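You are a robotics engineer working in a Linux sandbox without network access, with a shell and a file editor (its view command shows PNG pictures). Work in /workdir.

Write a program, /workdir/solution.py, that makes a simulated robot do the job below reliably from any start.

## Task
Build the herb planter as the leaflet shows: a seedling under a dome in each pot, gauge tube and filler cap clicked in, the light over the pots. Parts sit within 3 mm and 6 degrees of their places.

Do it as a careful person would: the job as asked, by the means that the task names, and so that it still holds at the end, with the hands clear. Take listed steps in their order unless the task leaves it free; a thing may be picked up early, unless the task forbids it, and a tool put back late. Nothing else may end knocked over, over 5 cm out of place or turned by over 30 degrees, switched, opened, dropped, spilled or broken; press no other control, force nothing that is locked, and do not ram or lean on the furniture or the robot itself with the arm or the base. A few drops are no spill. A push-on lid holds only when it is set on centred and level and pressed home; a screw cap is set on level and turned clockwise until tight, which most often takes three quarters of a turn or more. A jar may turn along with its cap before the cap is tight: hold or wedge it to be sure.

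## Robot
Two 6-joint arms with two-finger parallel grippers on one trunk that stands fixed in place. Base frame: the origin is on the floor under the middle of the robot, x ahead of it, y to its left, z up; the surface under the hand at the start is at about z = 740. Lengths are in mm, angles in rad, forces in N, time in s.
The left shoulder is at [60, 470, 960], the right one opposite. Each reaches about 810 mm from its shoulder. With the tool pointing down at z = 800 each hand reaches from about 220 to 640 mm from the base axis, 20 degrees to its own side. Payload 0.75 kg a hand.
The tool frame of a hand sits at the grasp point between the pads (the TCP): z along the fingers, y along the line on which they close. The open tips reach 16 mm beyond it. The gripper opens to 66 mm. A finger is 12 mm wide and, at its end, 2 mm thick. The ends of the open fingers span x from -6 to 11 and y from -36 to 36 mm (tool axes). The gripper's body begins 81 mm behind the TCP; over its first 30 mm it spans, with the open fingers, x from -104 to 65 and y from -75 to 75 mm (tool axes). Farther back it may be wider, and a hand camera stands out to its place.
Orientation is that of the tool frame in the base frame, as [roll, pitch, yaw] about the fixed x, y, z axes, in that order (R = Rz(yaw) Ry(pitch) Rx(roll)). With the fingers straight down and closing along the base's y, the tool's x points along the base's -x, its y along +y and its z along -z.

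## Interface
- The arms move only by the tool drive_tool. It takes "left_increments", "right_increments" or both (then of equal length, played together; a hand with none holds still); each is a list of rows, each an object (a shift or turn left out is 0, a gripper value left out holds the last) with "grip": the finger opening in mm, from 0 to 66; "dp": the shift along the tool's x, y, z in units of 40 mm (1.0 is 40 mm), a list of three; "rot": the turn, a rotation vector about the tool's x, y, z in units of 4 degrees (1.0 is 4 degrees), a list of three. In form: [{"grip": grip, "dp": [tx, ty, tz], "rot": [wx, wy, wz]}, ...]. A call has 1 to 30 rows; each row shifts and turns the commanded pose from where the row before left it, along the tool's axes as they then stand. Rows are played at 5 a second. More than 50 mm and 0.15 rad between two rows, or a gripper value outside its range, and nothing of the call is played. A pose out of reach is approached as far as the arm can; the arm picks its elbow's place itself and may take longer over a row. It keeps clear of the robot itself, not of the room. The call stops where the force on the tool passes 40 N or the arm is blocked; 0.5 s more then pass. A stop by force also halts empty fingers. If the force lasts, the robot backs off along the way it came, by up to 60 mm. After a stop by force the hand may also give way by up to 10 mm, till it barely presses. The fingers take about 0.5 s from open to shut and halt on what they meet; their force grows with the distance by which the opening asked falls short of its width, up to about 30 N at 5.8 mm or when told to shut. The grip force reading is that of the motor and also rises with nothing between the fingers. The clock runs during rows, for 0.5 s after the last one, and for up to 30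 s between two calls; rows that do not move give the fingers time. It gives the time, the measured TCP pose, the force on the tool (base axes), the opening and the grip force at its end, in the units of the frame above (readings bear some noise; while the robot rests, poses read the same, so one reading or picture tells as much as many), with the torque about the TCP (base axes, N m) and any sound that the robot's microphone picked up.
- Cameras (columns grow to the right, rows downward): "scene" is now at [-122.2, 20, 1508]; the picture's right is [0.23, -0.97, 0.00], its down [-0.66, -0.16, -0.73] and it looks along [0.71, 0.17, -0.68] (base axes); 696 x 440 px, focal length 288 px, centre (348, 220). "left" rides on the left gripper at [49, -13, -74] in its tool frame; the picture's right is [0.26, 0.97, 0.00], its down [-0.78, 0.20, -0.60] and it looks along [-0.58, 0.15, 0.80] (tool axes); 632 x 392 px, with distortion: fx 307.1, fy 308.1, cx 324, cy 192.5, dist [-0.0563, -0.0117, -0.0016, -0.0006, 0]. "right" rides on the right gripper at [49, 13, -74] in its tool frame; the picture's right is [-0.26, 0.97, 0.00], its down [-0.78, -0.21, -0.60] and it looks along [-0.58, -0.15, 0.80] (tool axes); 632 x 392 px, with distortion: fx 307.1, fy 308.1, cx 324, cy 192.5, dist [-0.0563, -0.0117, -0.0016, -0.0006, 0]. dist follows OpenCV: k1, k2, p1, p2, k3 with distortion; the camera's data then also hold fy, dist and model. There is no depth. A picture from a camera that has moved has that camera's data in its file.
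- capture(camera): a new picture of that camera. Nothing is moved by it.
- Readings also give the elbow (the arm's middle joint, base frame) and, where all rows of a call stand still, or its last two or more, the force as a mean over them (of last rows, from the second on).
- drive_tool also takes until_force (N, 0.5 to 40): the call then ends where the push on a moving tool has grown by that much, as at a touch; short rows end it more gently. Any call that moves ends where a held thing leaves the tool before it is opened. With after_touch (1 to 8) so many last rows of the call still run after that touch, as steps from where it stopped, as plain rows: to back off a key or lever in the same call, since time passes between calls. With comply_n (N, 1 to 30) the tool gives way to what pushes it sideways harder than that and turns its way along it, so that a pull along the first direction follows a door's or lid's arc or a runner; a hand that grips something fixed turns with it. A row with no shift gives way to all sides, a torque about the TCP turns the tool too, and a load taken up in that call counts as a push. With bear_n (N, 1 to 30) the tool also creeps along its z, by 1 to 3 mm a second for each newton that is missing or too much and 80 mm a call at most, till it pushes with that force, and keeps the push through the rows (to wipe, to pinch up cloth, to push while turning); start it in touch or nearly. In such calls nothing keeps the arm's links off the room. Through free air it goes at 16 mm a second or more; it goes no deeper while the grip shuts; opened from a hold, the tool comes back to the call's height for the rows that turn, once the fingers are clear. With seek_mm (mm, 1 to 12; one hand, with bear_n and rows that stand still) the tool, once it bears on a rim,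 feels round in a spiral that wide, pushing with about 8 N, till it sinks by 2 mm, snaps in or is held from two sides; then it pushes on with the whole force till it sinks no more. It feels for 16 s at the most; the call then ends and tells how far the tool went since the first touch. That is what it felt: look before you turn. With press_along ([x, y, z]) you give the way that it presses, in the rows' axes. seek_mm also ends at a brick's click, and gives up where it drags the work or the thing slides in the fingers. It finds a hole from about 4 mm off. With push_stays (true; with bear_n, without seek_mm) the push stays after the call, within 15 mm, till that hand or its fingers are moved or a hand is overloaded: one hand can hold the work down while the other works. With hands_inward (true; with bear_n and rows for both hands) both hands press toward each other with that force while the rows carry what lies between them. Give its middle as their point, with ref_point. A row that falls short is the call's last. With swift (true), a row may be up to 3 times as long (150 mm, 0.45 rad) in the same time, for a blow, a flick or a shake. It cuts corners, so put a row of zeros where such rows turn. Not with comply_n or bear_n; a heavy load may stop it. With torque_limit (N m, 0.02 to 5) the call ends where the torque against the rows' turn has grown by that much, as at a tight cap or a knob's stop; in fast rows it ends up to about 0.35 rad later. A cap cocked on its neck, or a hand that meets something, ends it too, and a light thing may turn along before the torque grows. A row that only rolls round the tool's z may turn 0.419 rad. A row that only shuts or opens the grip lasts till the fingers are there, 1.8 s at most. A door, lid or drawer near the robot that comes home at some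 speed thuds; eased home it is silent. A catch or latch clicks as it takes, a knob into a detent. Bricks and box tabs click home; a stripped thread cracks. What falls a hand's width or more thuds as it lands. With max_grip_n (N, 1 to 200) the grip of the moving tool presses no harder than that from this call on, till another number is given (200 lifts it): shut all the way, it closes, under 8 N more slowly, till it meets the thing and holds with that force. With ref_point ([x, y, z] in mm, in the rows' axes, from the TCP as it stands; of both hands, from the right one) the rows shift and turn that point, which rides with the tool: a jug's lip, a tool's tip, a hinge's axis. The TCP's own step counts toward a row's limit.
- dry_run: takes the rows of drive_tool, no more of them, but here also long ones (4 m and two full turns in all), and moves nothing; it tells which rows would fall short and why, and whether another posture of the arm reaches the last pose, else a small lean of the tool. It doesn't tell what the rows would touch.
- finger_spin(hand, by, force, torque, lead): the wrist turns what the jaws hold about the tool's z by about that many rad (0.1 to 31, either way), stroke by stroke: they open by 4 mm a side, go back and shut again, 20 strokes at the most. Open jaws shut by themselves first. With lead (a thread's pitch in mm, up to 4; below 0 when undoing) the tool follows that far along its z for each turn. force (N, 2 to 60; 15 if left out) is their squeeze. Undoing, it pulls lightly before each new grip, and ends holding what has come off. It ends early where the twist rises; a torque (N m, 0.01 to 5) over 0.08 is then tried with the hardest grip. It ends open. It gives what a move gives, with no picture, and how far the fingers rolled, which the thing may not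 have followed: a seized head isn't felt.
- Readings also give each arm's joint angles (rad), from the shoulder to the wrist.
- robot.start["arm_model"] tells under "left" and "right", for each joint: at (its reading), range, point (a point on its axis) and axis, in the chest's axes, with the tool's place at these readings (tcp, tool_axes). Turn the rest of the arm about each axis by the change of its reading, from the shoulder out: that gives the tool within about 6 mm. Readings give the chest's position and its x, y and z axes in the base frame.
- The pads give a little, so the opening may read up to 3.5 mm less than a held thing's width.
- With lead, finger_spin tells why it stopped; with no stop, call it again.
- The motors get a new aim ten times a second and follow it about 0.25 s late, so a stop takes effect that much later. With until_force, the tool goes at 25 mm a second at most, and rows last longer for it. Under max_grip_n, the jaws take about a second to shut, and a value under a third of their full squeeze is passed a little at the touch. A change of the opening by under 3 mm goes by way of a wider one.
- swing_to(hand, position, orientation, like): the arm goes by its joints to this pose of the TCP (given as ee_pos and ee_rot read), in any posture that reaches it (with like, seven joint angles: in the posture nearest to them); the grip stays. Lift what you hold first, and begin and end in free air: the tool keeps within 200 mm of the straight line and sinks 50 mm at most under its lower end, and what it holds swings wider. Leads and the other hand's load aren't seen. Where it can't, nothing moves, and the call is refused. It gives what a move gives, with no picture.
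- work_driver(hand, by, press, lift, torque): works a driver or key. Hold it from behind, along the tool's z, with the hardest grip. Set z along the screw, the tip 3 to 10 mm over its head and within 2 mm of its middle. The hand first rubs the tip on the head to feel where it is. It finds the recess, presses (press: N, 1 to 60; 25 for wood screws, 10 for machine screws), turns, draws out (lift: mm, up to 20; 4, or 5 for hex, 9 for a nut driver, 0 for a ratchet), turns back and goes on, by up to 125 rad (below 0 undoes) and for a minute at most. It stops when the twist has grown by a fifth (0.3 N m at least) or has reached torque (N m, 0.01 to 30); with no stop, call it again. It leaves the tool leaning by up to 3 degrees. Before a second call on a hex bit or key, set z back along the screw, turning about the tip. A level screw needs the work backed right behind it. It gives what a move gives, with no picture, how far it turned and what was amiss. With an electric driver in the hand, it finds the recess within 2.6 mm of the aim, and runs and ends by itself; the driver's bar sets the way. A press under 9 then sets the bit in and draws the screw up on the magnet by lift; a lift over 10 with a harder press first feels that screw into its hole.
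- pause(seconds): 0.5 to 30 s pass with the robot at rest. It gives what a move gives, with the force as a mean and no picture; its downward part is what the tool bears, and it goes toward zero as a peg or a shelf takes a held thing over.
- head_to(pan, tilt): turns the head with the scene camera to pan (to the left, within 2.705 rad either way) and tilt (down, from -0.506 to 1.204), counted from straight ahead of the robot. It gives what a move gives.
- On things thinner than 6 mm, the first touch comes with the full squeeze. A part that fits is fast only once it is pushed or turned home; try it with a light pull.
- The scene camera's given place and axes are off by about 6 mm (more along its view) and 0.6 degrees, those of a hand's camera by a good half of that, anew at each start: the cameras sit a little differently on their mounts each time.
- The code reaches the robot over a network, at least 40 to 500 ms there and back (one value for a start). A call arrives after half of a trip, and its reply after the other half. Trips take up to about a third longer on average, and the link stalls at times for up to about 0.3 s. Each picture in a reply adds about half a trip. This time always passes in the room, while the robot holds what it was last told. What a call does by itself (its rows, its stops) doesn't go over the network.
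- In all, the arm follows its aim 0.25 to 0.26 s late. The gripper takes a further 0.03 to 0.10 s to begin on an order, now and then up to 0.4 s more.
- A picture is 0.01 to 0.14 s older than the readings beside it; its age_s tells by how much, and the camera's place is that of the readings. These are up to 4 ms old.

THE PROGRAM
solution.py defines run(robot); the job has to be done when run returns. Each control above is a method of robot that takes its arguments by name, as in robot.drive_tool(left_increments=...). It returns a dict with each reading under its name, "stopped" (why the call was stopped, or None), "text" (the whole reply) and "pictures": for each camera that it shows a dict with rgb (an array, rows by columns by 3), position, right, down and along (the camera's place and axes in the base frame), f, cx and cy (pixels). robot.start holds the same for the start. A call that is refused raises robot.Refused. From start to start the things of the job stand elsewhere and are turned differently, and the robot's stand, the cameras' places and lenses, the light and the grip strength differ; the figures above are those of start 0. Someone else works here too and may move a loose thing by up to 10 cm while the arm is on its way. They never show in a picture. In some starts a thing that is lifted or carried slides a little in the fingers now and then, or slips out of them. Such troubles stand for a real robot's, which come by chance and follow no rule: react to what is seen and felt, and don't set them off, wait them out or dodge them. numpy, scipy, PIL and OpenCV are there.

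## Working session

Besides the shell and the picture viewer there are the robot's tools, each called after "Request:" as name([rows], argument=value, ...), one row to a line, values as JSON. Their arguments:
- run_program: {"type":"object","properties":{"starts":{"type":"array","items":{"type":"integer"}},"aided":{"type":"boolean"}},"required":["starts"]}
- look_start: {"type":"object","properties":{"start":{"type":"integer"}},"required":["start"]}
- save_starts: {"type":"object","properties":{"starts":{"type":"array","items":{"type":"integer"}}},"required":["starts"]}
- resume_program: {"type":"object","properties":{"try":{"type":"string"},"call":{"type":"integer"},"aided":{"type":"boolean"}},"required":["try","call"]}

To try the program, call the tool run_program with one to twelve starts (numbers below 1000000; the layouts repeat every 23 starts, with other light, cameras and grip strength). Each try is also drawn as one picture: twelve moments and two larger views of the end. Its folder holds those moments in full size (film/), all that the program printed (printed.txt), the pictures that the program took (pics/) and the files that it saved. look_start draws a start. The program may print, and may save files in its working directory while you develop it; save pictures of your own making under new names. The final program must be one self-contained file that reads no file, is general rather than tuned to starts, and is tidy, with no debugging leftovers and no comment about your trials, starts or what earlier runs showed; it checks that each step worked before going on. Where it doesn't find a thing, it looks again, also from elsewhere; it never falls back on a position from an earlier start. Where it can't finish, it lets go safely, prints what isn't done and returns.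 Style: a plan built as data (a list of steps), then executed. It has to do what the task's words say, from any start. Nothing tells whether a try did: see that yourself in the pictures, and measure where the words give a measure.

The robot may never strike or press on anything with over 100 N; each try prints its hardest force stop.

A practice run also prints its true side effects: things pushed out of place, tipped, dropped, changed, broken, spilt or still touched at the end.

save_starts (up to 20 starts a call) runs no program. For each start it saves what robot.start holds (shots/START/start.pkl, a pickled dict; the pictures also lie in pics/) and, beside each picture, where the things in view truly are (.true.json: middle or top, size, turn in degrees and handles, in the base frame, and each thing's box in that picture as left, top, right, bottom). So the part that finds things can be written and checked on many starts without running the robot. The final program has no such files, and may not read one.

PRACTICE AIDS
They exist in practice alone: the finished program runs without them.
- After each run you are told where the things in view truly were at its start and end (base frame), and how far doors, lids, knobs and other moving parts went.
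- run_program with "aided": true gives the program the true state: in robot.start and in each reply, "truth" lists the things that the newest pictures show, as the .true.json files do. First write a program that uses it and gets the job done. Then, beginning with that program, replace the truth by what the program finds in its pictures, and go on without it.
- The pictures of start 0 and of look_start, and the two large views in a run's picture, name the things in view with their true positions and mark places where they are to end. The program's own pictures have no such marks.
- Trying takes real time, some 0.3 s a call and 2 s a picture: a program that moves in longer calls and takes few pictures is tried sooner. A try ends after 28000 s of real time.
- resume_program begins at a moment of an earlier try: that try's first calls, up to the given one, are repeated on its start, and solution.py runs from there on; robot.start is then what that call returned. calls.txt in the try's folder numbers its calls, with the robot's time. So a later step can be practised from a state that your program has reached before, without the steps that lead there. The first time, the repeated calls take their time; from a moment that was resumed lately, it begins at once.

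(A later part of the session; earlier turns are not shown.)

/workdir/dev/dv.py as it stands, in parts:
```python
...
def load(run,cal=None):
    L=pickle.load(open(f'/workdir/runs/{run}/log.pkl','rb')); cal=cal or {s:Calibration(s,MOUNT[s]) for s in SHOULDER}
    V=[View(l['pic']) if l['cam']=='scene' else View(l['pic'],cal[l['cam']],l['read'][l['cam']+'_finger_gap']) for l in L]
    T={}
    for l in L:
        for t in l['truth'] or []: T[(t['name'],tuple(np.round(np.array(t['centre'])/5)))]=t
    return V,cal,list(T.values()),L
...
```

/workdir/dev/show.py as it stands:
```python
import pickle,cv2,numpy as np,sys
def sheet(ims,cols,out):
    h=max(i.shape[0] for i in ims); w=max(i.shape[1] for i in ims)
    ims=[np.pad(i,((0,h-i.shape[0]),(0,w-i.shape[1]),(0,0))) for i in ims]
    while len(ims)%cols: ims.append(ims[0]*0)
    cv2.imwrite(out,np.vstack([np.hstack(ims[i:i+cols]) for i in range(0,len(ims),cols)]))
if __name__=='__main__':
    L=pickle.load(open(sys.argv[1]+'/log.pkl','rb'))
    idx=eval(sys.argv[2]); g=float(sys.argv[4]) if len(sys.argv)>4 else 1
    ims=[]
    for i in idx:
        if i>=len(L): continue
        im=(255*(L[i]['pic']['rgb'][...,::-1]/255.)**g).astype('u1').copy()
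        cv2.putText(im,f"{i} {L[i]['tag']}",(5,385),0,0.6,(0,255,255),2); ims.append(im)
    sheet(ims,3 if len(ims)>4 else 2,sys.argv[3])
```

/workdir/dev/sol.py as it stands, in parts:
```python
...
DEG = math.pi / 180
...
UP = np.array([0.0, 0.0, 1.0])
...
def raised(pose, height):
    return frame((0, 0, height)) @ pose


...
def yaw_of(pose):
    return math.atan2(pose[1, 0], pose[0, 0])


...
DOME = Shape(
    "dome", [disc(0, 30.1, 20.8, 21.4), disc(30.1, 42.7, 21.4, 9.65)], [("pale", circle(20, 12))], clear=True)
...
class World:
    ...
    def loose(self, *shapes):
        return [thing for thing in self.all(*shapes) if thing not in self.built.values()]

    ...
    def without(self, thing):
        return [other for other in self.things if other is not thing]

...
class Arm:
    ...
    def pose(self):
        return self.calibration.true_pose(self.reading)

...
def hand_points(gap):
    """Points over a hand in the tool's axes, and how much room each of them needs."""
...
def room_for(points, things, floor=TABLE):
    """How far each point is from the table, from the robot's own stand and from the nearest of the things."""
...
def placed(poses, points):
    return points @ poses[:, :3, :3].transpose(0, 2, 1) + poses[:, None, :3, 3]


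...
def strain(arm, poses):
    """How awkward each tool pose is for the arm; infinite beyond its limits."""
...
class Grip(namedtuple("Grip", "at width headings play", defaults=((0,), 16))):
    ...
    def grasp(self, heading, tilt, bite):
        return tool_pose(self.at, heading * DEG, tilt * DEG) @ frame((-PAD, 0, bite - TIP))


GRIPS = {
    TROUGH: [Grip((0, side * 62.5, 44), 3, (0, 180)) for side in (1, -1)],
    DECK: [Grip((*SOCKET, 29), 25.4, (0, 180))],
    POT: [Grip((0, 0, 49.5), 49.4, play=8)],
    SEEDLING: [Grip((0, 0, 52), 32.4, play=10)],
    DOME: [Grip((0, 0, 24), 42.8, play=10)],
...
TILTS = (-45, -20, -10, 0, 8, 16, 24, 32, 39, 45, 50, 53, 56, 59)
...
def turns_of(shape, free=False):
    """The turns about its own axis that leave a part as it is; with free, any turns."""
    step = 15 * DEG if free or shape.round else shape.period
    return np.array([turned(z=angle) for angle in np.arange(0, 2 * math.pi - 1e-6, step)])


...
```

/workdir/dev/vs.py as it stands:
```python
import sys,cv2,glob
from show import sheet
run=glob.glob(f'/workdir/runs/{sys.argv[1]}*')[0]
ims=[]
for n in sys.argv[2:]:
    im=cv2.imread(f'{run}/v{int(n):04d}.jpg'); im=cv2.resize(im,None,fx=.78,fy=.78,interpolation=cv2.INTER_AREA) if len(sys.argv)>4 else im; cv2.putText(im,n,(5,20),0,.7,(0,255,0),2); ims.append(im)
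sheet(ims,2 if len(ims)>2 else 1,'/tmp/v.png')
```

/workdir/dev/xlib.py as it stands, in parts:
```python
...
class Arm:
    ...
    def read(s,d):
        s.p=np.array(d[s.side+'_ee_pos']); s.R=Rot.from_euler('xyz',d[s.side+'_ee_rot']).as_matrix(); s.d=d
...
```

View /tmp/v.png

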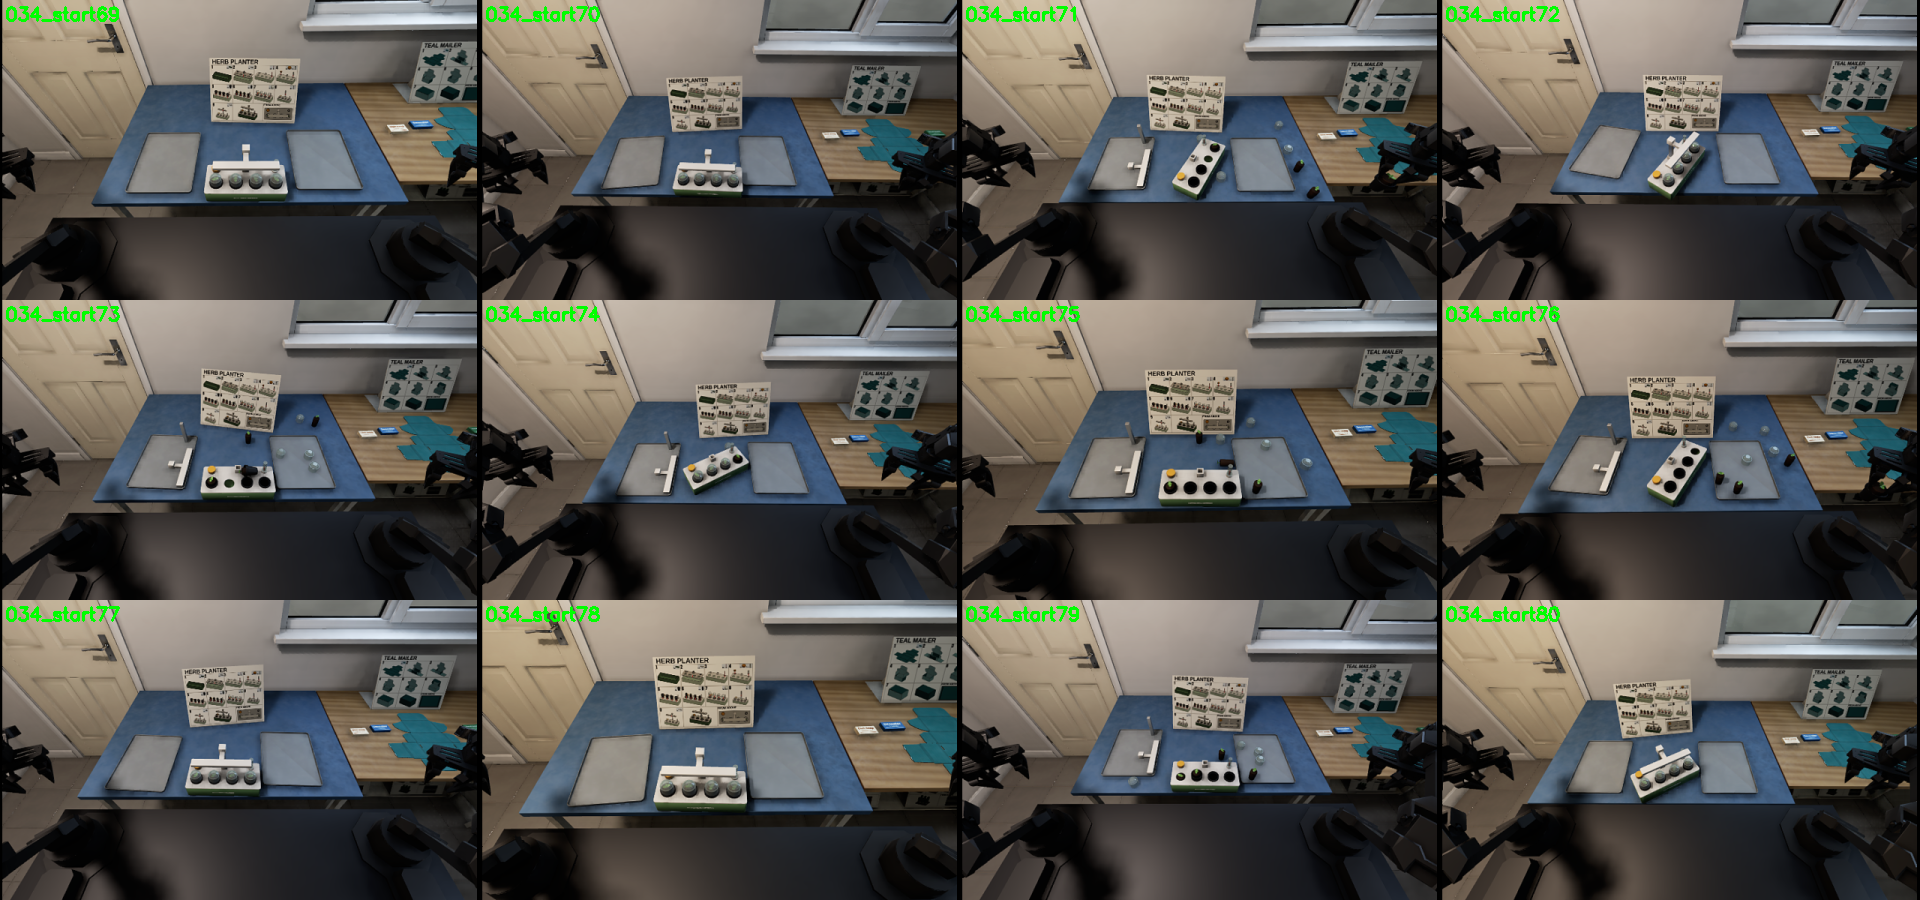

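```bash
cd /workdir/dev; cat > t74.py <<'E'
from harness import *
import sol
b,n=pickle.load(open(glob.glob('/workdir/runs/034_start74*/cp_dome_3.pkl')[0],'rb'))
w=b.world
for t in w.things: print(t.shape.name,t.middle,round(yaw_of(t.pose)/DEG))
d=w.loose(DOME)[0]
for arm in b.arms:
    grip=GRIPS[DOME][0]
    starts=d.pose@turns_of(DOME)
    for tilt in TILTS:
        g=grip.grasp(0,tilt,7.0); tools=starts@g
        s=np.maximum(strain(arm,tools),strain(arm,raised(tools,40)))
        pts,needs=hand_points(grip.width+14)
        P=placed(tools,pts)
        room=np.min([(room_for(P+r*UP,w.without(d))-needs).min(1) for r in (0,14,32)],0)
        ok=np.isfinite(s)
        print(arm.side,tilt,ok.sum(),room[ok].round(0))
E
python t74.py; ls /workdir/shots/0/pics | head; python - <<'E'
import json,glob
f=sorted(glob.glob('/workdir/shots/0/pics/*.true.json'))[0]
print(open(f).read()[:900])
E
python vs.py 034_start74 417 490
```

```text
trough [383.3  15.4 770. ] -60
deck [383.3  15.4 816. ] -60
lamp [375.8 276.4 757.4] 0
leaflet [746.  -79.9 862.8] 5
tray [ 430.2 -289.3  747.5] 0
tray [417.2 351.8 746.2] 0
pot [418.4 -89.1 789.5] -60
pot [310.2  97.8 789.5] -60
pot [382.3 -26.8 789.5] -60
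pot [346.3  35.5 789.5] -60
seedling [346.3  35.5 801.5] -60
seedling [382.3 -26.8 801.5] -60
seedling [418.4 -89.1 801.5] -60
seedling [310.2  97.8 801.5] -60
filler cap [360.2 131.3 813.2] -60
float [472.3 -62.6 789.1] -60
post [543.3 278.2 809.1] 0
dome [547.9 -49.7 761.3] 4
dome [382.3 -26.8 829.4] -60
dome [346.3  35.5 829.4] -60
dome [310.2  97.8 829.4] -60
gauge tube [472.3 -62.6 834.1] 30
right -45 6 [-18. -16. -16. -14.  -6.  -6.]
right -20 5 [-13. -11. -10.  -9.  -7.]
right -10 0 []
right 0 0 []
right 8 0 []
right 16 0 []
right 24 6 [-12. -12. -10. -11.  -9.  -8.]
right 32 8 [-11. -11. -12. -12. -10.  -7.  -6. -12.]
right 39 8 [-12. -11. -13. -12. -13.  -6.  -5. -10.]
right 45 6 [-15. -10. -12.  -5.  -4. -11.]
right 50 6 [-17. -12. -10.  -8.  -6. -11.]
right 53 6 [-18. -12.  -9.  -6.  -5. -11.]
right 56 8 [-18. -14. -17. -12. -11.  -7.  -5. -13.]
right 59 8 [-21. -16. -18. -13. -10.  -8.  -6. -16.]
left -45 4 [ -5.  -6. -12. -12.]
left -20 0 []
left -10 0 []
left 0 0 []
left 8 0 []
left 16 0 []
left 24 0 []
left 32 0 []
left 39 2 [ -6. -12.]
left 45 4 [ -5.  -5. -12. -12.]
left 50 4 [ -8.  -8. -12. -11.]
left 53 3 [ -5.  -7. -13.]
left 56 2 [ -5. -11.]
left 59 3 [ -8.  -8. -12.]
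000_left.json
000_left.png
000_left.true.json
000_right.json
000_right.png
000_right.true.json
000_scene.json
000_scene.png
000_scene.true.json
{"time_s": 0.0, "things": [{"name": "planter trough", "centre": [522.0, -31.0, 770.0], "size": [300.0, 128.0, 60.0], "yaw": -91.0, "tilt": 0, "foot_top_z": [740.0, 800.0], "box": [4, 78, 275, 252]}, {"name": "planter deck", "centre": [480.0, 384.0, 763.0], "size": [300.0, 128.0, 38.0], "yaw": 180.0, "tilt": 0, "foot_top_z": [744.0, 782.0], "box": [372, 110, 554, 294]}, {"name": "seedling pot", "centre": [376.0, -125.0, 766.0], "size": [49.0, 49.0, 53.0], "yaw": -120.0, "tilt": 0, "foot_top_z": [740.0, 793.0], "box": [18, -2, 94, 63]}, {"name": "basil seedling", "centre": [608.0, -379.0, 780.0], "size": [32.0, 32.0, 71.0], "yaw": -98.0, "tilt": 0, "foot_top_z": [744.0, 815.0]}, {"name": "seedling dome", "centre": [538.0, -281.0, 765.0], "size": [42.0, 42.0, 43.0], "yaw": -110.0, "tilt": 0, "foot_top_z": [744.0, 787.0], "box": [-34, 108, -13, 116]}, {"name": "seedling pot", "centre": [752.
```

View /tmp/v.png

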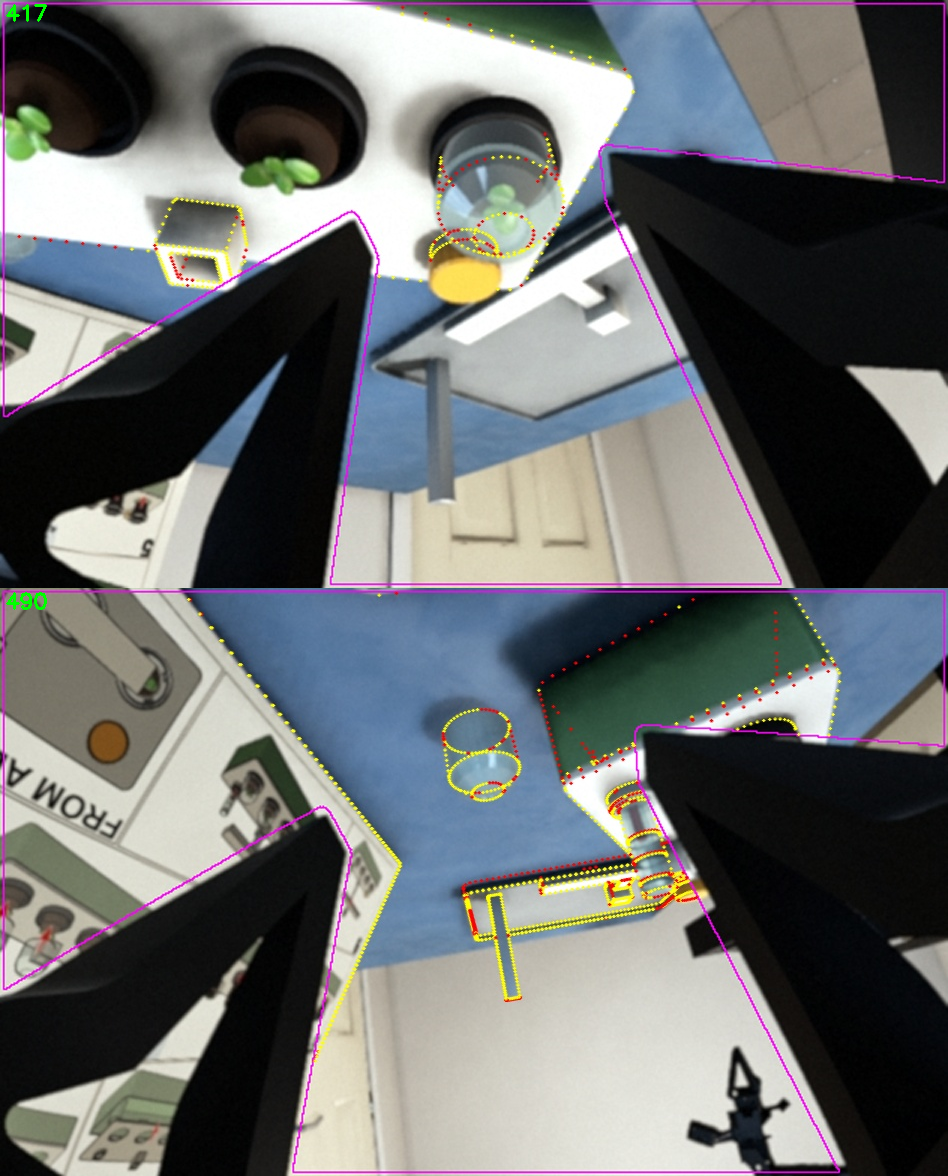

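```bash
cd /workdir/dev; cat src/50_search.py; cat rel.py
```

```text
# ---------------------------------------------------------------- searching pictures

class Template:
    """A thing's edges and colour marks in one view, to be tried at many poses near its own."""

    def __init__(self, view, thing, area=None, scene=(), most=60):
        self.view, self.shape, self.pose = view, thing.shape, thing.pose
        self.area, self.most = view.layer("open") if area is None else area, most
        self.others = [other for other in scene if other is not thing and not other.shape.clear]
        self.marks = [(colour, carry(thing.pose, marks)) for colour, marks in thing.shape.marks]
        self.weight = view.weight(thing.middle)

    def edges(self):
        """Points spread evenly over the edges in the picture, and twice the angle of each one's normal."""
        view = self.view
        points, spans = self.shape.edges(carry(invert(self.pose), view.eye))
        points, spans = carry(self.pose, points), spans @ self.pose[:3, :3].T
        along = (view.project(points + 0.1 * spans) - view.project(points)) * 10
        stretch = np.minimum(np.linalg.norm(along, axis=1), 40) + 1e-9
        for other in self.others:
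            stretch[other.hides(points, view.eye)] = 1e-9
        picks = np.searchsorted(np.cumsum(stretch), (np.arange(self.most) + 0.5) / self.most * stretch.sum())
        angles = 2 * np.arctan2(along[picks, 0], -along[picks, 1])
        return points[picks], np.c_[np.cos(angles), np.sin(angles)].astype(np.float32)

    def pixels(self, points, moves):
        poses = (invert(self.view.pose) @ moves).astype(np.float32)
        return self.view.pixels(points.astype(np.float32) @ poses[:, :3, :3].transpose(0, 2, 1) + poses[:, None, :3, 3])

    def edge_score(self, moves, blur):
        """For each move, the agreement of the edges in view, and the share that is in view."""
        points, normals = self.edges
        pixels = self.pixels(points, moves)
        shown = self.view.look_up(self.area, pixels)
        agreement = (self.view.look_up(blur, pixels) * normals).sum(2) * (max(1.0, 0.6 * blur) / 127)
        return self.weight * np.array([(np.maximum(agreement, -0.1) * shown).mean(1), shown.mean(1)])

    def colour_score(self, moves):
        total = np.zeros((2, len(moves)))
        for colour, points in self.marks:
            pixels = self.pixels(points, moves)
            shown = self.view.look_up(self.area, pixels)
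            match = self.view.look_up(colour.removeprefix("not "), pixels) / 255
            total += [((1 - match if colour.startswith("not ") else match) * shown).mean(1), shown.mean(1)]
        return self.weight * total / max(len(self.marks), 1)


def share(score):
    return score[0] / (score[1] + 0.06)


def likeness(templates, moves, blur):
    return share(sum(t.edge_score(moves, blur) for t in templates)) + share(sum(t.colour_score(moves) for t in templates))


def climb(score, spread, rounds, count):
    """The best step that sampling finds, drawing ever closer round the best samples."""
    random, spread = np.random.default_rng(0), np.asarray(spread, float)
    middle, scatter = np.zeros(len(spread)), np.eye(len(spread))
    best = middle
    for index in range(rounds):
        draws = middle + random.normal(size=(count, len(spread))) @ np.linalg.cholesky(scatter).T
        draws[0] = best
        leaders = draws[np.argsort(-score(draws * spread, index / rounds))[:max(6, count // 12)]]
        scatter = 0.3 * scatter + 0.7 * (leaders - middle).T @ (leaders - middle) / len(leaders)
        middle, best = leaders.mean(0), leaders[0]
    return best * spread


def snap(fit, views, spread, areas=None, scene=()):
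    """Moves a fit's thing to where it looks most like the pictures, within about the spread."""
    thing, free = fit.thing, np.flatnonzero(spread)
    templates = [Template(view, thing, areas and areas[view], scene) for view in views if view.faces(thing)]
    if not templates:
        return 0.0
    anchor = fit.anchor @ motion(fit.step)

    def moves(steps):
        return anchor @ motions(steps @ np.eye(6)[free]) @ invert(anchor)

    def score(steps, progress):
        return likeness(templates, moves(steps), 3.0 if progress < 0.5 else 1.0) - 0.004 * ((steps / spread[free]) ** 2).sum(1)

    best = moves(climb(score, spread[free], 8, 50 * len(free))[None])
    fit.step[:] = step_of(invert(fit.anchor) @ best[0] @ anchor)
    fit.update()
    return float(likeness(templates, best, 1.0)[0])


def best_fit(thing, views, scene, spread, anchor=None):
    """Fits a thing from many starts within about the spread, as like edges side by side can trap a single fit."""
    guess, random, fits = thing.pose, np.random.default_rng(0), []
    stray = spread * (spread > np.repeat((0.4 * DEG, 1.2), 3))

    def merit(fit):
        return fit.rating - 0.01 * ((fit.step / spread) ** 2).sum()

    for index in range(20 if stray.any() else 1):
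        thing.pose = guess
        fit = Fit(thing, spread, anchor)
        if index in (1, 2):
            snap(fit, views, 0.5 * index * stray, scene=scene)
        elif index:
            fit.step[:] = max(fits, key=merit).step + random.normal(size=6) * stray * random.uniform(0.1, 0.6)
            fit.update()
        adjust(views, [fit], scene, (6, 4, 3, 2, 2))
        fits.append(fit)
        if index > 7 and max(fits, key=merit).rating > 1:
            break
    fit = max(fits, key=merit)
    fit.update()
    return fit


def scan(shape, stance, views, areas, spots, count):
    """The poses, in one stance and at one of the spots each, where the shape looks most like the pictures."""
    standing = abs(stance[2, 2]) > 0.99
    period = shape.period if stance is shape.stances[0] else 2 * math.pi
    yaws = [0.0] if standing and shape.round else np.arange(-period / 2, period / 2, 1.4 * shape.grain / shape.radius)
    scores = np.zeros((len(yaws), len(spots)))
    tiles = np.unique(np.floor(spots[:, :2] / (50 * shape.grain)), axis=0, return_inverse=True)[1].ravel()
    for members in (np.flatnonzero(tiles == tile) for tile in range(tiles.max() + 1)):
        middle = spots[members].mean(0)
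        moves = motions(np.c_[np.zeros((len(members), 3)), spots[members] - middle])
        worth = {view: view.look_up(areas[view], view.project(spots[members] + 20 * UP)).mean() * view.weight(middle) for view in views}
        seeing = sorted((view for view in views if worth[view]), key=worth.get)[-6:]
        for index, yaw in enumerate(yaws if seeing else ()):
            templates = [Template(view, Thing(shape, upright(*middle, yaw) @ stance), areas[view], most=36) for view in seeing]
            colour = share(sum(template.colour_score(moves) for template in templates))
            likely = colour > 0.5
            if likely.any():
                edges = sum(template.edge_score(moves[likely], 1.0 if shape.grain < 5 else 3.0) for template in templates)
                scores[index, members[likely]] = np.minimum(colour[likely], 0.85) + share(edges)
    best, poses = scores.max(0), []
    while len(poses) < count and best.max() > 0:
        index = best.argmax()
        poses.append(upright(*spots[index], yaws[scores[:, index].argmax()]) @ stance)
        best[np.linalg.norm(spots - spots[index], axis=1) < 4 * shape.grain] = 0
    return poses


def find_mount(views):
    """Finds where the camera sits on its hand from the fingers' outlines, which all its pictures share."""
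    calibration, blend = views[0].calibration, copy.copy(views[0])
    blend.rgb = np.mean([view.rgb for view in views], 0).astype(np.uint8)
    blend.calibration, blend.given, blend.layers = None, calibration.given_mount, {}
    blend.update()
    fingers, spread = Thing(Fingers(blend.gap), np.eye(4)), np.r_[[0.3 * DEG] * 3, 3.0, 3.0, 6.0]
    fit = Fit(fingers, spread, blend.pose)
    template = Template(blend, fingers)

    def score(steps, progress):
        moves = blend.pose @ motions(np.c_[0 * steps, steps]) @ invert(blend.pose)
        return template.edge_score(moves, 7.0 if progress < 0.5 else 3.0)[0]

    fit.step[3:] = climb(score, 1.3 * spread[3:], 8, 400)
    fit.update()
    adjust([blend], [fit], (), (8, 5, 3, 2, 2))
    if fit.support > 0.6:
        calibration.seen_mount = invert(fingers.pose) @ calibration.given_mount
    for view in views:
        view.forget()
        view.update()
    return fit.support


def align(views, things):
    """Finds an arm's errors roughly, so that its pictures agree with the things already known."""
    calibration = views[0].calibration
    templates = {view: [Template(view, thing, scene=things, most=50) for thing in things if view.faces(thing)] for view in views}
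    slopes = {view: calibration.slopes(view.reading, view.pose) * Calibration.SPREAD for view in views}
    # The errors turn the hand by degrees, but shift its fingertips by millimetres only.
    shifts = np.vstack([(adjoint(invert(view.tool)) @ slopes[view])[3:] for view in views]) / (5.0 * math.sqrt(len(views)))
    root = np.linalg.cholesky(np.linalg.inv(np.eye(shifts.shape[1]) + shifts.T @ shifts))
    slopes = {view: adjoint(invert(view.pose)) @ slopes[view] @ root for view in views}
    modes = np.linalg.svd(np.vstack([np.repeat((300, 1), 3)[:, None] * own for own in slopes.values()]))[2][:4].T
    spread = np.r_[[1.4] * 4, 13.0, 10.0]

    def score(steps, progress):
        total = -0.02 * ((steps / spread) ** 2).sum(1)
        for view, group in templates.items():
            moves = view.pose @ np.linalg.inv(motions(steps[:, :4] @ (slopes[view] @ modes).T)) @ invert(view.pose)
            moves[:, :2, 3] += steps[:, 4:]
            for template in group:
                matched, shown = template.colour_score(moves)
                total += matched - 0.6 * shown + template.edge_score(moves, 7.0 if progress < 0.6 else 3.0)[0]
        return total

    best = climb(score, spread, 12, 250)
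    calibration.values += Calibration.SPREAD * (root @ modes @ best[:4])
    for view in views:
        view.update()
    return best[4:]
import glob,re,sys
for d in sorted(sum((glob.glob(f'/workdir/runs/{a}*') for a in sys.argv[2:]),[])):
    L=open(d+'/trace.txt').read().split('\n'); out=[]; on=False
    for i,l in enumerate(L):
        if ' route ' in l: on=f'{sys.argv[1]} True' in l; tilt=l.split('tilt ')[1].split()[0]; held=None; z=None
        if not on: continue
        m=re.search(r'gap (\S+) (\S+)',l)
        if 'lowered' in l or 'rested' in l: z=l.split('[')[1].strip(' ]').split()
        if m and float(m[2])>12 and held is None: held=float(m[1])
        if m and held and float(m[1])>held+2.5: out.append(f't{tilt} z{z[2] if z else None} {held}>{m[1]}'); on=False
    print(d.split('/')[-1],' | '.join(out))
```

```bash
cd /workdir/dev; for r in 031 032 033 034; do for d in /workdir/runs/${r}_*; do awk -v d=$(basename $d) '/^[0-9]/{n=$1} /route/{p=$3} p=="dome"&&/touched|pressed|rested/{s=s" "$0} p=="dome"&&/fit_seated dome/{f=$0} /verdict dome/&&p=="dome"{print d, n, s, "|", substr(f,index(f,"step"),42), $5; s=""}' $d/trace.txt; done; done | sed -E 's/pressed [0-9.]+/P/g; s/touched/T/g; s/rested/R/g' | tr -s ' ' | cut -c1-230
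```

```text
031_start2 515 T [1.2 3.6 9.2] P [-0.2 0.7 7.7] R [-0.5 -2.4 3.3] | step [0.2 0.4 0. ] [-0.6 0.6 2. ] doubt 0.86
031_start2 542 T [0.5 2.4 2.7] R [-0.1 0.7 2.4] | step [ 0.4 -1.4 0. ] [ 0.5 -0.1 1.2] dou 0.91
031_start2 567 T [-0.2 0.9 1.5] R [-0.9 -1.5 1.9] | step [ 1.9 -3.1 -0. ] [1.5 0.2 0.6] doubt 0.93
031_start2 598 T [-1.5 -2.5 0.9] R [-1.5 -2.1 0.9] | step [-0.3 -0.2 0. ] [-0.7 0.1 1.3] dou 0.93
032_start1 578 T [2. 4.1 8.2] P [-1.6 -2.2 1.9] R [-0.3 0.1 2. ] | step [-1.8 1.9 0. ] [-0.7 -0.4 0.7] dou 0.92
032_start1 606 T [-0.4 1.8 8.7] P [-3.2 -2.8 2.9] R [-2.3 -1.2 3.2] | step [-0.2 -0.2 -0. ] [-1.4 -0.5 1.5] dou 0.95
032_start1 635 T [0.4 2. 8. ] P [-2.7 -2.5 3.8] P [-1.9 -2.6 1.3] R [-1.5 -0.3 1.1] | step [-1.8 2.5 0. ] [-2.4 -0.9 -0.2] dou 1.01
032_start1 660 T [-0.3 0.2 1.4] R [-0.8 -0.9 0.8] | step [-1.9 1. -0. ] [-0.8 -1.4 -1.8] dou 0.90
032_start10 440 T [ 0.3 -1. 1.4] R [-0.8 0.4 1.3] | step [ 0.2 -1.2 -0. ] [0.2 0.6 0.9] doubt 1.01
032_start10 517 T [0.2 0.3 1.9] R [-1.1 -1. 1.6] | step [-0.7 3.4 0. ] [-2.6 -1.3 -0.2] dou 0.96
032_start10 549 T [0.5 1.1 7.4] P [-1.7 -1.5 3.1] R [-1.3 -0.7 2.9] | step [ 1.2 -3.2 0. ] [ 1.4 -0.1 1.5] dou 0.96
032_start10 576 T [0.1 1.3 0.9] R [-0.2 0.7 0.9] | step [-1.1 3.1 -0. ] [-1.7 -0.8 -0.8] dou 0.94
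032_start11 615 T [ 0.3 -0.6 8.8] P [-1.7 2.6 7.1] R [-2.3 2.5 7. ] T [ 0. -0. 2.4] R [-0.3 0.3 2.4] | step [ 2.6 2.7 -0. ] [-1. 1.5 1. ] dou 0.92
032_start11 648 T [-0.9 0.5 3.1] R [-1.5 -0.7 3.1] | step [-1.8 1.4 -0. ] [-1.6 -1.2 0.4] dou 0.91
032_start11 679 T [1. 0.5 1.8] R [0.9 0.4 1.8] | step [-2.1 2.3 0. ] [-1.1 -0.8 0.1] dou 0.94
032_start11 719 T [ 0.7 -2.3 0.1] R [ 0.7 -2.1 0.1] | step [ 0.5 -0.2 0. ] [ 0.2 -0.7 1.6] dou 0.96
032_start12 469 T [1.4 1.1 1. ] R [-0.3 -0.3 0.6] | step [-0.2 -1.3 0. ] [ 0.2 -0.9 0.1] dou 0.93
032_start12 497 T [0.5 1.5 0.4] R [-0.8 -0.3 0.4] | step [ 1.1 -3.4 -0. ] [1.4 0.2 0.7] doubt 0.91
032_start12 530 T [0.2 1.4 1.2] R [-0.6 -0.4 1.5] | step [ 1.6 -2.4 0. ] [0.7 0.3 2.1] doubt 0.82
032_start12 586 T [0.5 1.6 8.6] P [0.2 0.1 7.6] R [-0.5 -1.5 7.7] T [0.6 1.7 8.8] P [0.5 0.8 8.1] R [-0.5 -0.5 8. ] T [0.2 0.3 1.2] R [-1. -1.6 1.6] | step [ 2.4 -3.3 -0. ] [1.7 0.7 1.4] doubt 0.95
032_start13 644 T [0.5 2.5 6.8] P [-0.4 -3.2 0.5] R [-1.2 -0.7 0.7] | step [-0.2 -1. 0. ] [-1. -0.2 1.2] dou 0.91
032_start13 718 T [1.2 4.2 8.7] P [-0.3 0.8 8.3] R [-0.3 0.9 8.4] T [ 0.7 1.1 -0.8] R [ 0.1 -0.8 -0.7] | step [ 0.1 0.3 -0. ] [-1.1 -1.4 1.3] dou 0.94
032_start13 751 T [0.9 2.3 6.9] P [-1.5 -2. 2.3] R [-1.1 -0.8 3.3] | step [-0.8 -0.6 0. ] [-0.6 -0.9 0.4] dou 0.95
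032_start13 784 T [ 0.2 -1.8 -0.1] R [ 0.2 -1.8 -0.1] | step [1.5 1. 0. ] [ 0.1 0.3 -0.7] doubt 0.90
032_start3 511 T [0.8 2.5 8.6] P [-2.5 -3.2 2.9] R [-1.9 -1.1 3.5] | step [-2.2 1.1 -0. ] [-0.6 -0.3 -0.2] dou 0.90
032_start3 540 T [-0.4 0.8 1. ] R [-1.5 -1. 0.9] | step [-0.7 2.9 -0. ] [-2.5 -1.3 -0.7] dou 0.88
032_start3 578 T [0. 0.5 0.8] R [-0.1 0.1 0.7] | step [ 1.8 -2.7 0. ] [1.9 1.7 0.6] doubt 0.94
032_start3 605 T [-0.2 0.2 0.4] R [-0.9 -0.6 0.6] | step [1.1 3.2 0. ] [-0.9 0.4 -0.7] doubt 0.90
032_start4 511 T [-0.5 0. 2. ] R [-1. -0.4 1.5] | step [ 0.3 0.1 -0. ] [-0.8 -0.3 1.5] dou 0.91
032_start4 540 T [ 0.2 1.1 -0.3] R [-1.2 -0.7 -0.2] | step [-2.3 1.6 -0. ] [-2.1 -2.2 0. ] dou 0.94
032_start4 577 T [1.4 1.6 8.8] P [-2. -2. 4.1] P [-2.1 -1.8 1.7] R [-1.7 -1.2 1.7] | step [ 1.9 -3.1 0. ] [0.9 0.2 0.6] doubt 0.94
032_start4 610 T [-0.4 2. 8. ] P [ 0.3 -4.4 1.3] R [ 1.3 -1.2 3.2] | step [-3. -1. 0.] [ 0.7 -0.5 -0.5] doubt 0.91
032_start5 536 T [-0.1 0.4 2.2] R [-0.4 -0.4 1.9] | step [-0.1 -0.3 -0. ] [-0.6 -0.6 1.7] dou 0.92
032_start5 563 T [-0.2 0.9 0.8] R [-0.2 -0.1 1.1] | step [-1.6 2.9 0. ] [-1.1 -0.9 -1. ] dou 0.96
032_start5 595 T [-0.2 0.4 7.2] P [-2.3 -2.6 1.3] R [-2. -2.4 1.2] | step [ 1.4 -2.8 0. ] [ 0.5 -0.1 0.8] dou 0.91
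032_start5 633 T [0.2 0.5 0.7] R [-1. -0.5 0.3] | step [ 0.4 -3.5 0. ] [1.8 0. 1.1] doubt 0.96
032_start6 554 T [0.1 3.6 9. ] P [-1.7 -0.4 6.6] R [-1.6 -2.6 2.7] | step [ 0.3 -0.2 -0. ] [-1.6 -1. 1.9] dou 0.79
032_start6 589 T [0.8 2.9 9.3] P [-1.8 -2.6 4.1] P [-1.5 -2.6 2.6] R [-0.5 -0.2 2.4] | step [-2.3 1.4 0. ] [-0.5 -0.6 -0.8] dou 0.89
032_start6 649 T [1.2 0.3 7.6] P [-3.7 -2.4 2.4] R [-1.5 -1.3 4.5] | step [-0.5 3.5 0. ] [-1.4 -0.9 -0.2] dou 0.91
032_start6 679 T [ 0.2 1.4 -0.1] R [-0.5 -0.2 0.2] | step [ 0.7 -2.6 0. ] [ 0.7 -0. 0.8] dou 0.83
032_start7 480 T [-0.6 0.5 0.9] R [-2.3 -0.8 1.5] | step [-2.2 2.2 -0. ] [-2.4 -1.5 -0.4] dou 0.91
032_start7 511 T [0.6 1.4 8. ] P [-2.4 -1.8 3.4] R [-2.1 -1.4 3.5] | step [ 0.7 -2.9 -0. ] [ 1.3 -0.6 0.8] dou 0.82
032_start7 538 T [0.7 1.2 7.1] P [-2. -1.9 2.9] R [-0.7 -1.1 3.1] | step [-0. -2.8 -0. ] [ 1. -0.5 1.6] dou 0.84
032_start7 581 T [1.9 2.4 9. ] P [0.6 0.1 8.8] R [ 0.3 -0.1 8.8] T [0.2 2. 1.1] R [-0.2 1. 0.7] | step [ 0.7 -1.2 -0. ] [0.3 0.5 1.6] doubt 0.87
032_start8 540 T [0.2 3.1 8.7] P [-0.1 1.9 8.2] R [0. 1.7 7.9] T [0. 3.2 1.4] R [-0.1 3.2 1.3] | step [ 0.4 0.4 -0. ] [ 0.2 -0.2 2.3] dou 0.85
032_start8 570 T [0.6 1.1 8.8] P [-2.6 -3.9 2.6] R [ 0. -1.3 3.3] | step [ 0.4 0.5 -0. ] [-0.6 -0. 1.8] dou 0.90
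032_start8 596 T [ 0.1 -0.4 4.8] P [-1.7 -2.6 1.7] R [-1.4 -1.3 2.3] | step [-2.4 1.4 -0. ] [-1.5 -1.6 -0.8] dou 0.97
032_start8 624 T [-0.2 -1.2 1.7] R [-0.4 -1. 1.4] | step [ 0.7 -1.8 -0. ] [ 1. -0.5 1.2] dou 0.86
033_start46 590 T [ 2.2 4.5 10.5] P [0.9 1. 9.5] R [-0.2 0.1 9.3] T [ 2.3 2.8 10.4] P [-1.2 -2.3 3.9] P [-1.2 -2. 3.4] R [0.1 0.8 3.2] | step [-0.6 1.5 -0. ] [-1.1 0.5 0.9] dou 0.89
033_start46 646 T [ 0.6 3.8 10. ] P [-3.1 -2.8 5.7] R [-2.1 -1.4 6. ] T [-1.3 3.2 2.5] R [-2.2 1.5 2.6] | step [-0.2 1.1 0. ] [-1.3 0.4 -1.5] dou 0.90
033_start46 676 T [0. 0.8 8.4] P [-2. -1.7 3.8] P [-1.5 -1.5 2.3] R [-1.6 -1.3 2.3] | step [-1.1 2.7 -0. ] [-2.2 -1.6 -0.2] dou 0.93
033_start46 706 T [-0.1 0.1 2.2] R [-1.7 -2. 2.3] | step [ 1.4 -1.5 -0. ] [ 0.1 -0. 1.2] dou 0.88
033_start48 545 T [2.4 2.2 8.9] P [1.5 1.5 8.7] R [-1.6 -0.6 5.3] T [0.5 0.9 1.2] R [-0. 0.4 1.3] | step [ 1.1 -0.2 -0. ] [0.5 1.4 0.1] doubt 0.95
033_start48 591 T [-0.1 2.7 7.5] P [-1.4 0.6 7.4] R [-1.9 -2.4 4.9] T [0.1 2.4 1. ] R [-0.6 0.2 0.7] | step [ 0.1 -1.8 0. ] [-0.2 -0.5 1.1] dou 0.90
033_start48 624 T [-0.3 -0.1 3.2] R [-0.6 -0.4 2.9] | step [ 0.5 -2.8 0. ] [1.1 0.7 1.4] doubt 0.96
033_start48 659 T [-0.6 -1.9 0.8] R [-0.7 -1.3 0.9] | step [-1.8 1.7 -0. ] [-1. -0.3 1.3] dou 0.86
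033_start55 507 T [0.5 0.9 1.3] R [-0.1 0. 1. ] | step [ 0.7 -0.3 -0. ] [-0.3 0.4 2.4] dou 0.86
033_start55 537 T [0.4 1.1 8.3] P [-2. -3.1 3.7] P [-2. -2.6 1.6] R [-0.3 -1. 1.8] | step [0.7 1.1 0. ] [-0.6 0.1 1.9] doubt 0.83
033_start55 567 T [0.3 1.9 9.3] P [-2.9 -0.9 4.3] P [-1.9 -0.7 2. ] R [-1.6 -0.8 2. ] | step [ 0.1 -3.1 -0. ] [ 0.8 -0.8 1.6] dou 0.79
033_start55 596 T [0.8 1.5 0.3] R [0.2 0.5 0.3] | step [-2.1 1.4 -0. ] [-0.7 -0.9 -1.1] dou 0.85
033_start60 468 T [1.2 1.2 0.9] R [0.3 0.2 0.8] | step [ 1.3 -0.1 0. ] [-0.6 -0.6 2.2] dou 0.74
033_start60 532 T [1.1 2.3 8.6] P [-1.2 -2.7 5. ] R [-0.9 -2.4 5. ] T [1.1 1.7 7.7] P [0.4 0.7 7.1] R [0.4 0.6 7. ] T [-0.4 0.6 -0.8] R [0.5 1.6 3.3] | step [-2.4 1.8 -0. ] [-0.2 -1.1 0.4] dou 0.85
033_start60 565 T [0.4 2.1 8.6] P [-3.8 -1.7 2.5] R [-1.1 0.3 1.8] | step [-2.3 2.6 -0. ] [-0.6 -0.1 -0.1] dou 0.84
033_start60 595 T [0.6 0.7 0.6] R [0.4 0.8 0.6] | step [0.4 1.1 0. ] [0.2 0.2 2.5] doubt [0. 0.85
033_start62 466 T [ 0.8 -2.3 0.7] R [ 0.4 -2. 0.7] | step [-0.1 -0. -0. ] [-0.2 -0.8 1.2] dou 1.01
033_start62 503 T [0.8 2.1 6.8] P [-3.6 -2.2 0.4] R [-1.6 1.1 1.6] | step [0.1 0.7 0. ] [-0.7 -0.7 1.3] doubt 0.92
033_start62 556 T [2. 3.3 8.6] P [0.7 1. 8.5] R [-1. -0.5 6.6] T [-0.4 0.6 8.3] P [-2.4 -3.7 1.3] R [-0.6 -0.5 1.8] | step [ 0.1 -0. -0. ] [-0.5 0. 1.4] dou 0.94
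033_start62 589 T [0.7 1.7 8.1] P [-0.8 -2.3 3.1] R [-0.9 -2.4 2.6] | step [-2.6 2.1 -0. ] [-1.3 -1.7 -0.8] dou 0.95
033_start63 448 | step [0.8 0.7 0. ] [ 0.1 -0.2 -1. ] doubt 0.30
033_start63 448 | step [-1.9 -0.5 -0. ] [-0.1 0.3 1. ] dou 0.50
033_start63 448 | step [-1.3 0.8 -0. ] [0.1 0.5 1.2] doubt 0.56
033_start63 448 | step [-0.5 -2.6 0. ] [-2.5 0. 3. ] dou 0.62
033_start63 474 T [-0.1 1.1 2.2] R [-0.8 -0.5 2.5] | step [ 0.4 -0.2 -0. ] [-0.2 -0.7 2.3] dou 0.90
033_start63 509 T [0.4 1.3 2. ] R [0.3 1. 2.1] | step [-2.4 2.1 -0. ] [-1.5 -0.8 -0. ] dou 0.93
033_start63 545 T [1.2 0.9 6.7] P [-0.4 -2.7 1.1] R [ 0.9 -0.6 0.7] | step [-3. 1.2 0. ] [ 0.5 -2. -0.3] dou 0.97
033_start63 575 T [0.6 0.9 7.2] P [-2.1 -1.6 2.7] R [-2.2 -1. 2.6] | step [-1.3 3.3 0. ] [-1.7 -1. -0.3] dou 0.91
033_start64 467 T [1.4 3.6 8. ] P [-1.7 -2.8 0.7] R [-0.5 0.6 1. ] | step [-0.7 0.4 0. ] [-0.5 -0.3 1.5] dou 0.91
033_start64 499 T [0.7 1.5 7.7] P [-2.3 -3.1 2.7] R [-1.5 -1.5 2.3] | step [-0.9 -0.7 -0. ] [-0.4 -0.7 0.5] dou 0.85
033_start64 534 T [1.3 2.1 7.8] P [-1.6 -2. 3.8] P [-1.7 -1.7 0.9] R [-0.9 -0.6 0.3] | step [ 0.8 -1.7 -0. ] [ 0.8 -0.2 0.8] dou 0.90
033_start64 561 T [ 0.9 0.5 -0. ] R [ 0.3 -0.6 -0. ] | step [0.2 3.8 0. ] [-1.8 0.1 -0.7] doubt 0.93
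033_start67 502 T [-0.1 -1.8 10.1] P [-2.1 0.8 9.2] R [-2.2 1.3 8.8] T [ 0.9 -0.7 10. ] P [-2.2 3.2 7.2] R [-2.4 3.6 6.9] T [-0.3 -0.7 9.6] P [-3.5 2.1 7.1] R [-3.7 2.7 7.3] T [ 0.6 -0.6 1.2] R [-1. 1.7 1.1] | step [-0.4 -1.4 0. ]
033_start67 536 T [-0.1 0.8 1.3] R [-1.4 -1.1 1.6] | step [ 1.1 -3.1 -0. ] [ 0.2 -0.2 1.9] dou 0.85
033_start67 567 T [0.6 0.8 1.7] R [-1.2 -1.5 1.9] | step [ 2. -1. -0.] [-0.1 -0.1 1.5] doubt 0.84
033_start67 604 T [0.4 0.4 0.8] R [-0. -0.1 0.8] | step [-0.1 -0.8 -0. ] [0.7 0.2 0.9] doubt 0.91
033_start68 467 T [0.3 2.9 8.8] P [-1.4 -2.3 2.2] R [-0.2 -0.5 2.4] | step [-0.4 -0.3 -0. ] [0. 0.3 2. ] doubt 0.89
033_start68 497 T [0.1 0.7 7.4] P [-2.7 -2.1 1.6] R [-1.9 -1.9 1.7] | step [-2. 2.4 -0. ] [-1.9 -1.6 -0.3] dou 0.90
033_start68 539 T [0.4 0.7 8.4] P [-1.5 -1.3 5.4] R [-2.3 -1.6 5.1] T [0.7 0.6 8.5] P [-3. -2.5 3.5] R [-2. -1.4 2.6] | step [-1.7 -2.7 0. ] [ 1. -1. 1.9] dou 0.85
033_start68 568 T [0.2 0.5 2.1] R [-1.8 -1.5 2. ] | step [-0.7 3.5 0. ] [-2.7 -1.2 -0.3] dou 0.90
034_start69 473 T [0.1 0.7 7.7] P [-1.6 -3. 2.3] R [-0.6 -0.9 3.1] | step [0.2 0.5 0. ] [-0.7 0.2 1.2] doubt 0.90
034_start69 506 T [0.2 0.8 5.9] P [-1.9 -1.7 2.4] R [-1.6 -0.4 2.4] | step [-2.4 1.9 -0. ] [-1.4 -1.2 -0.8] dou 0.95
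034_start69 537 T [0.1 1.1 1.8] R [-1.4 -0.6 2. ] | step [ 1.1 -3.7 -0. ] [ 0.7 -0. 1.1] dou 0.98
034_start69 567 T [0. 0.5 2. ] R [-1.6 -1.5 2.3] | step [-0.9 3.1 0. ] [-1.9 -1.4 -0.9] dou 0.95
034_start70 531 T [-0.9 0.3 6.7] P [-2.5 -2.2 2.5] R [-1.8 0. 3.9] | step [-0.1 0.3 -0. ] [-0.4 -0.8 3.3] dou 0.89
034_start70 578 T [ 0.4 3.2 10.7] P [-0.8 -0.2 9.1] R [-1.2 -1.5 4.7] T [0.4 1.1 2.9] R [0.5 1. 2.9] | step [ 0.5 -1.2 0. ] [1.1 1.1 2.8] doubt 0.83
034_start70 610 T [0.4 1. 6.2] P [-1.8 -1.4 0.7] R [-1.4 -0.9 0.8] | step [-0.7 2.3 -0. ] [-1.9 -0.6 -0.2] dou 0.88
034_start70 649 T [0.3 1.7 8.3] P [-2.5 -2.3 5.3] R [-2. -1.8 5.8] T [-0.4 0.4 2.4] R [-1.5 -1.4 2.7] | step [ 0.2 1.4 -0. ] [-0.9 0.4 -2.2] dou 0.85
034_start72 495 T [3. 1.9 8.6] P [-1.9 -1.8 2.7] R [-0.5 -0.5 2.7] | step [-1.7 2.8 -0. ] [-0.6 -0.4 0.1] dou 0.90
034_start72 547 T [1.6 3. 9.2] P [-0.1 -0.4 8. ] R [0.8 0.9 8.1] T [-0. 0.5 7.8] P [-2.8 -2.8 1.1] R [-2.6 -2.4 1.2] | step [-0.3 -1.5 0. ] [ 0.5 -0.2 1.9] dou 0.90
034_start72 577 T [-0.3 -0. 1.1] R [-0.8 -0.4 0.9] | step [-1.5 3. 0. ] [-1.2 -0.1 -0.2] dou 0.93
034_start72 607 T [0.1 0.8 0.9] R [-0.6 -0. 0.9] | step [-0.1 3.7 -0. ] [-1.8 -0. 0.3] dou 0.95
034_start74 417 T [2. 3.3 8.5] P [-1.8 -1.8 4.3] P [-1.6 -2.1 2.4] R [-0.5 -0.5 3.2] | step [ 3.8 -1.3 -0. ] [-0.1 1.1 1.1] dou 0.70
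034_start74 449 T [0.3 0.7 7. ] P [-2.1 -2.9 2.5] R [-1.4 -1.3 2.8] | step [-0.4 -3.1 0. ] [ 1.2 -0.5 1.3] dou 0.87
034_start74 482 T [0.7 0.7 0.4] R [-0.3 -0.6 0.4] | step [0.3 2.6 0. ] [-2.1 -0.3 -0.6] doubt 0.83
034_start74 490 | step [-1.2 -2.2 -0. ] [-2.3 -0.7 -2.3] dou 0.50
034_start74 498 | step [ 1.1 0.5 -0. ] [ 0.5 -0.4 -4.5] dou 0.49
034_start74 506 | step [ 3.1 -2.2 -0. ] [-1.5 -1.6 -2. ] dou 0.50
034_start74 514 | step [ 2.2 -0.1 0. ] [-1.7 -0.2 -3.3] dou 0.50
034_start74 522 | step [-1.3 -2.1 0. ] [-1.8 -0.9 -2.2] dou 0.46
034_start74 530 | step [3.3 1.8 0. ] [ 0.2 0.4 -2.6] doubt 0.50
034_start74 538 | step [ 0.5 -1.6 -0. ] [ 0.9 -0. -0.1] dou 0.47
034_start74 546 | step [-0.1 0.3 -0. ] [-0.5 0.4 -1.5] dou 0.43
034_start74 554 | step [-0. -1.2 -0. ] [ 0.4 -0.8 -1.3] dou 0.48
034_start74 562 | step [0.3 0.6 0. ] [ 0.3 -0.3 -0.6] doubt 0.44
034_start74 570 | step [ 2.9 2.1 -0. ] [ 0.3 -0.7 -1.9] dou 0.47
034_start77 475 T [1. 1.5 0.6] R [1.1 1.4 0.6] | step [ 0.2 -0.2 0. ] [-0.3 0.5 2.2] dou 0.91
034_start77 509 T [0.8 2.6 8.7] P [-1.8 -3.4 2.1] R [-0.4 -1.2 3. ] | step [-1.6 1.7 -0. ] [-1.2 -0.8 0.6] dou 0.93
034_start77 543 T [1.2 2.2 9.3] P [-1.9 -2.4 4.4] P [-1.6 -2.4 1.6] R [-0.3 -0.3 1.8] | step [-2.5 2.2 0. ] [-0.9 -0.9 -0. ] dou 0.96
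034_start77 572 T [ 0.8 -1.9 1. ] R [ 0.5 -1.5 0.8] | step [ 1.8 2.8 -0. ] [-1.8 0. 0.4] dou 0.94
034_start78 498 T [0.8 1.8 6.9] P [-1.6 -1.7 1. ] R [-1.3 -0.9 1.2] | step [-0.1 -0.4 -0. ] [-0.2 -0.7 1.8] dou 0.80
034_start78 528 T [0.8 2.2 7.5] P [-1.3 -2.6 1.7] R [-1.1 -0.5 1.7] | step [0.5 0.8 0. ] [-1.5 -0.3 2.1] doubt 0.78
034_start78 557 T [ 0.7 1.4 -0.4] R [-0. 0. -0.4] | step [-1. 2.8 0. ] [-1.9 -1. -0.3] dou 0.87
034_start78 587 T [0.9 1.2 1.9] R [0.3 0.6 1.9] | step [-1.6 1.9 0. ] [-0.5 -0.2 -1.1] dou 0.91
034_start80 485 T [-0.3 -0.3 2.1] R [-1.4 1.3 2. ] | step [-1.7 0.5 -0. ] [-0.9 0.5 1.5] dou 0.99
034_start80 519 T [0.1 0.3 7.4] P [-2.2 -2.8 2.9] R [-0.9 -2.3 3.2] | step [-2. 1.3 0. ] [-1.1 -1.6 0.4] dou 0.91
034_start80 548 T [0.5 2. 8.4] P [-1.8 -2.1 3.5] R [-1.1 -0.9 3.5] | step [ 2.3 -0.5 0. ] [0.4 1. 1.3] doubt 0.82
034_start80 579 T [ 1. -3. 0.7] R [ 0.7 -2.6 0.8] | step [ 0.5 -1. -0. ] [ 0.5 -0.4 0.9] dou 0.93
```

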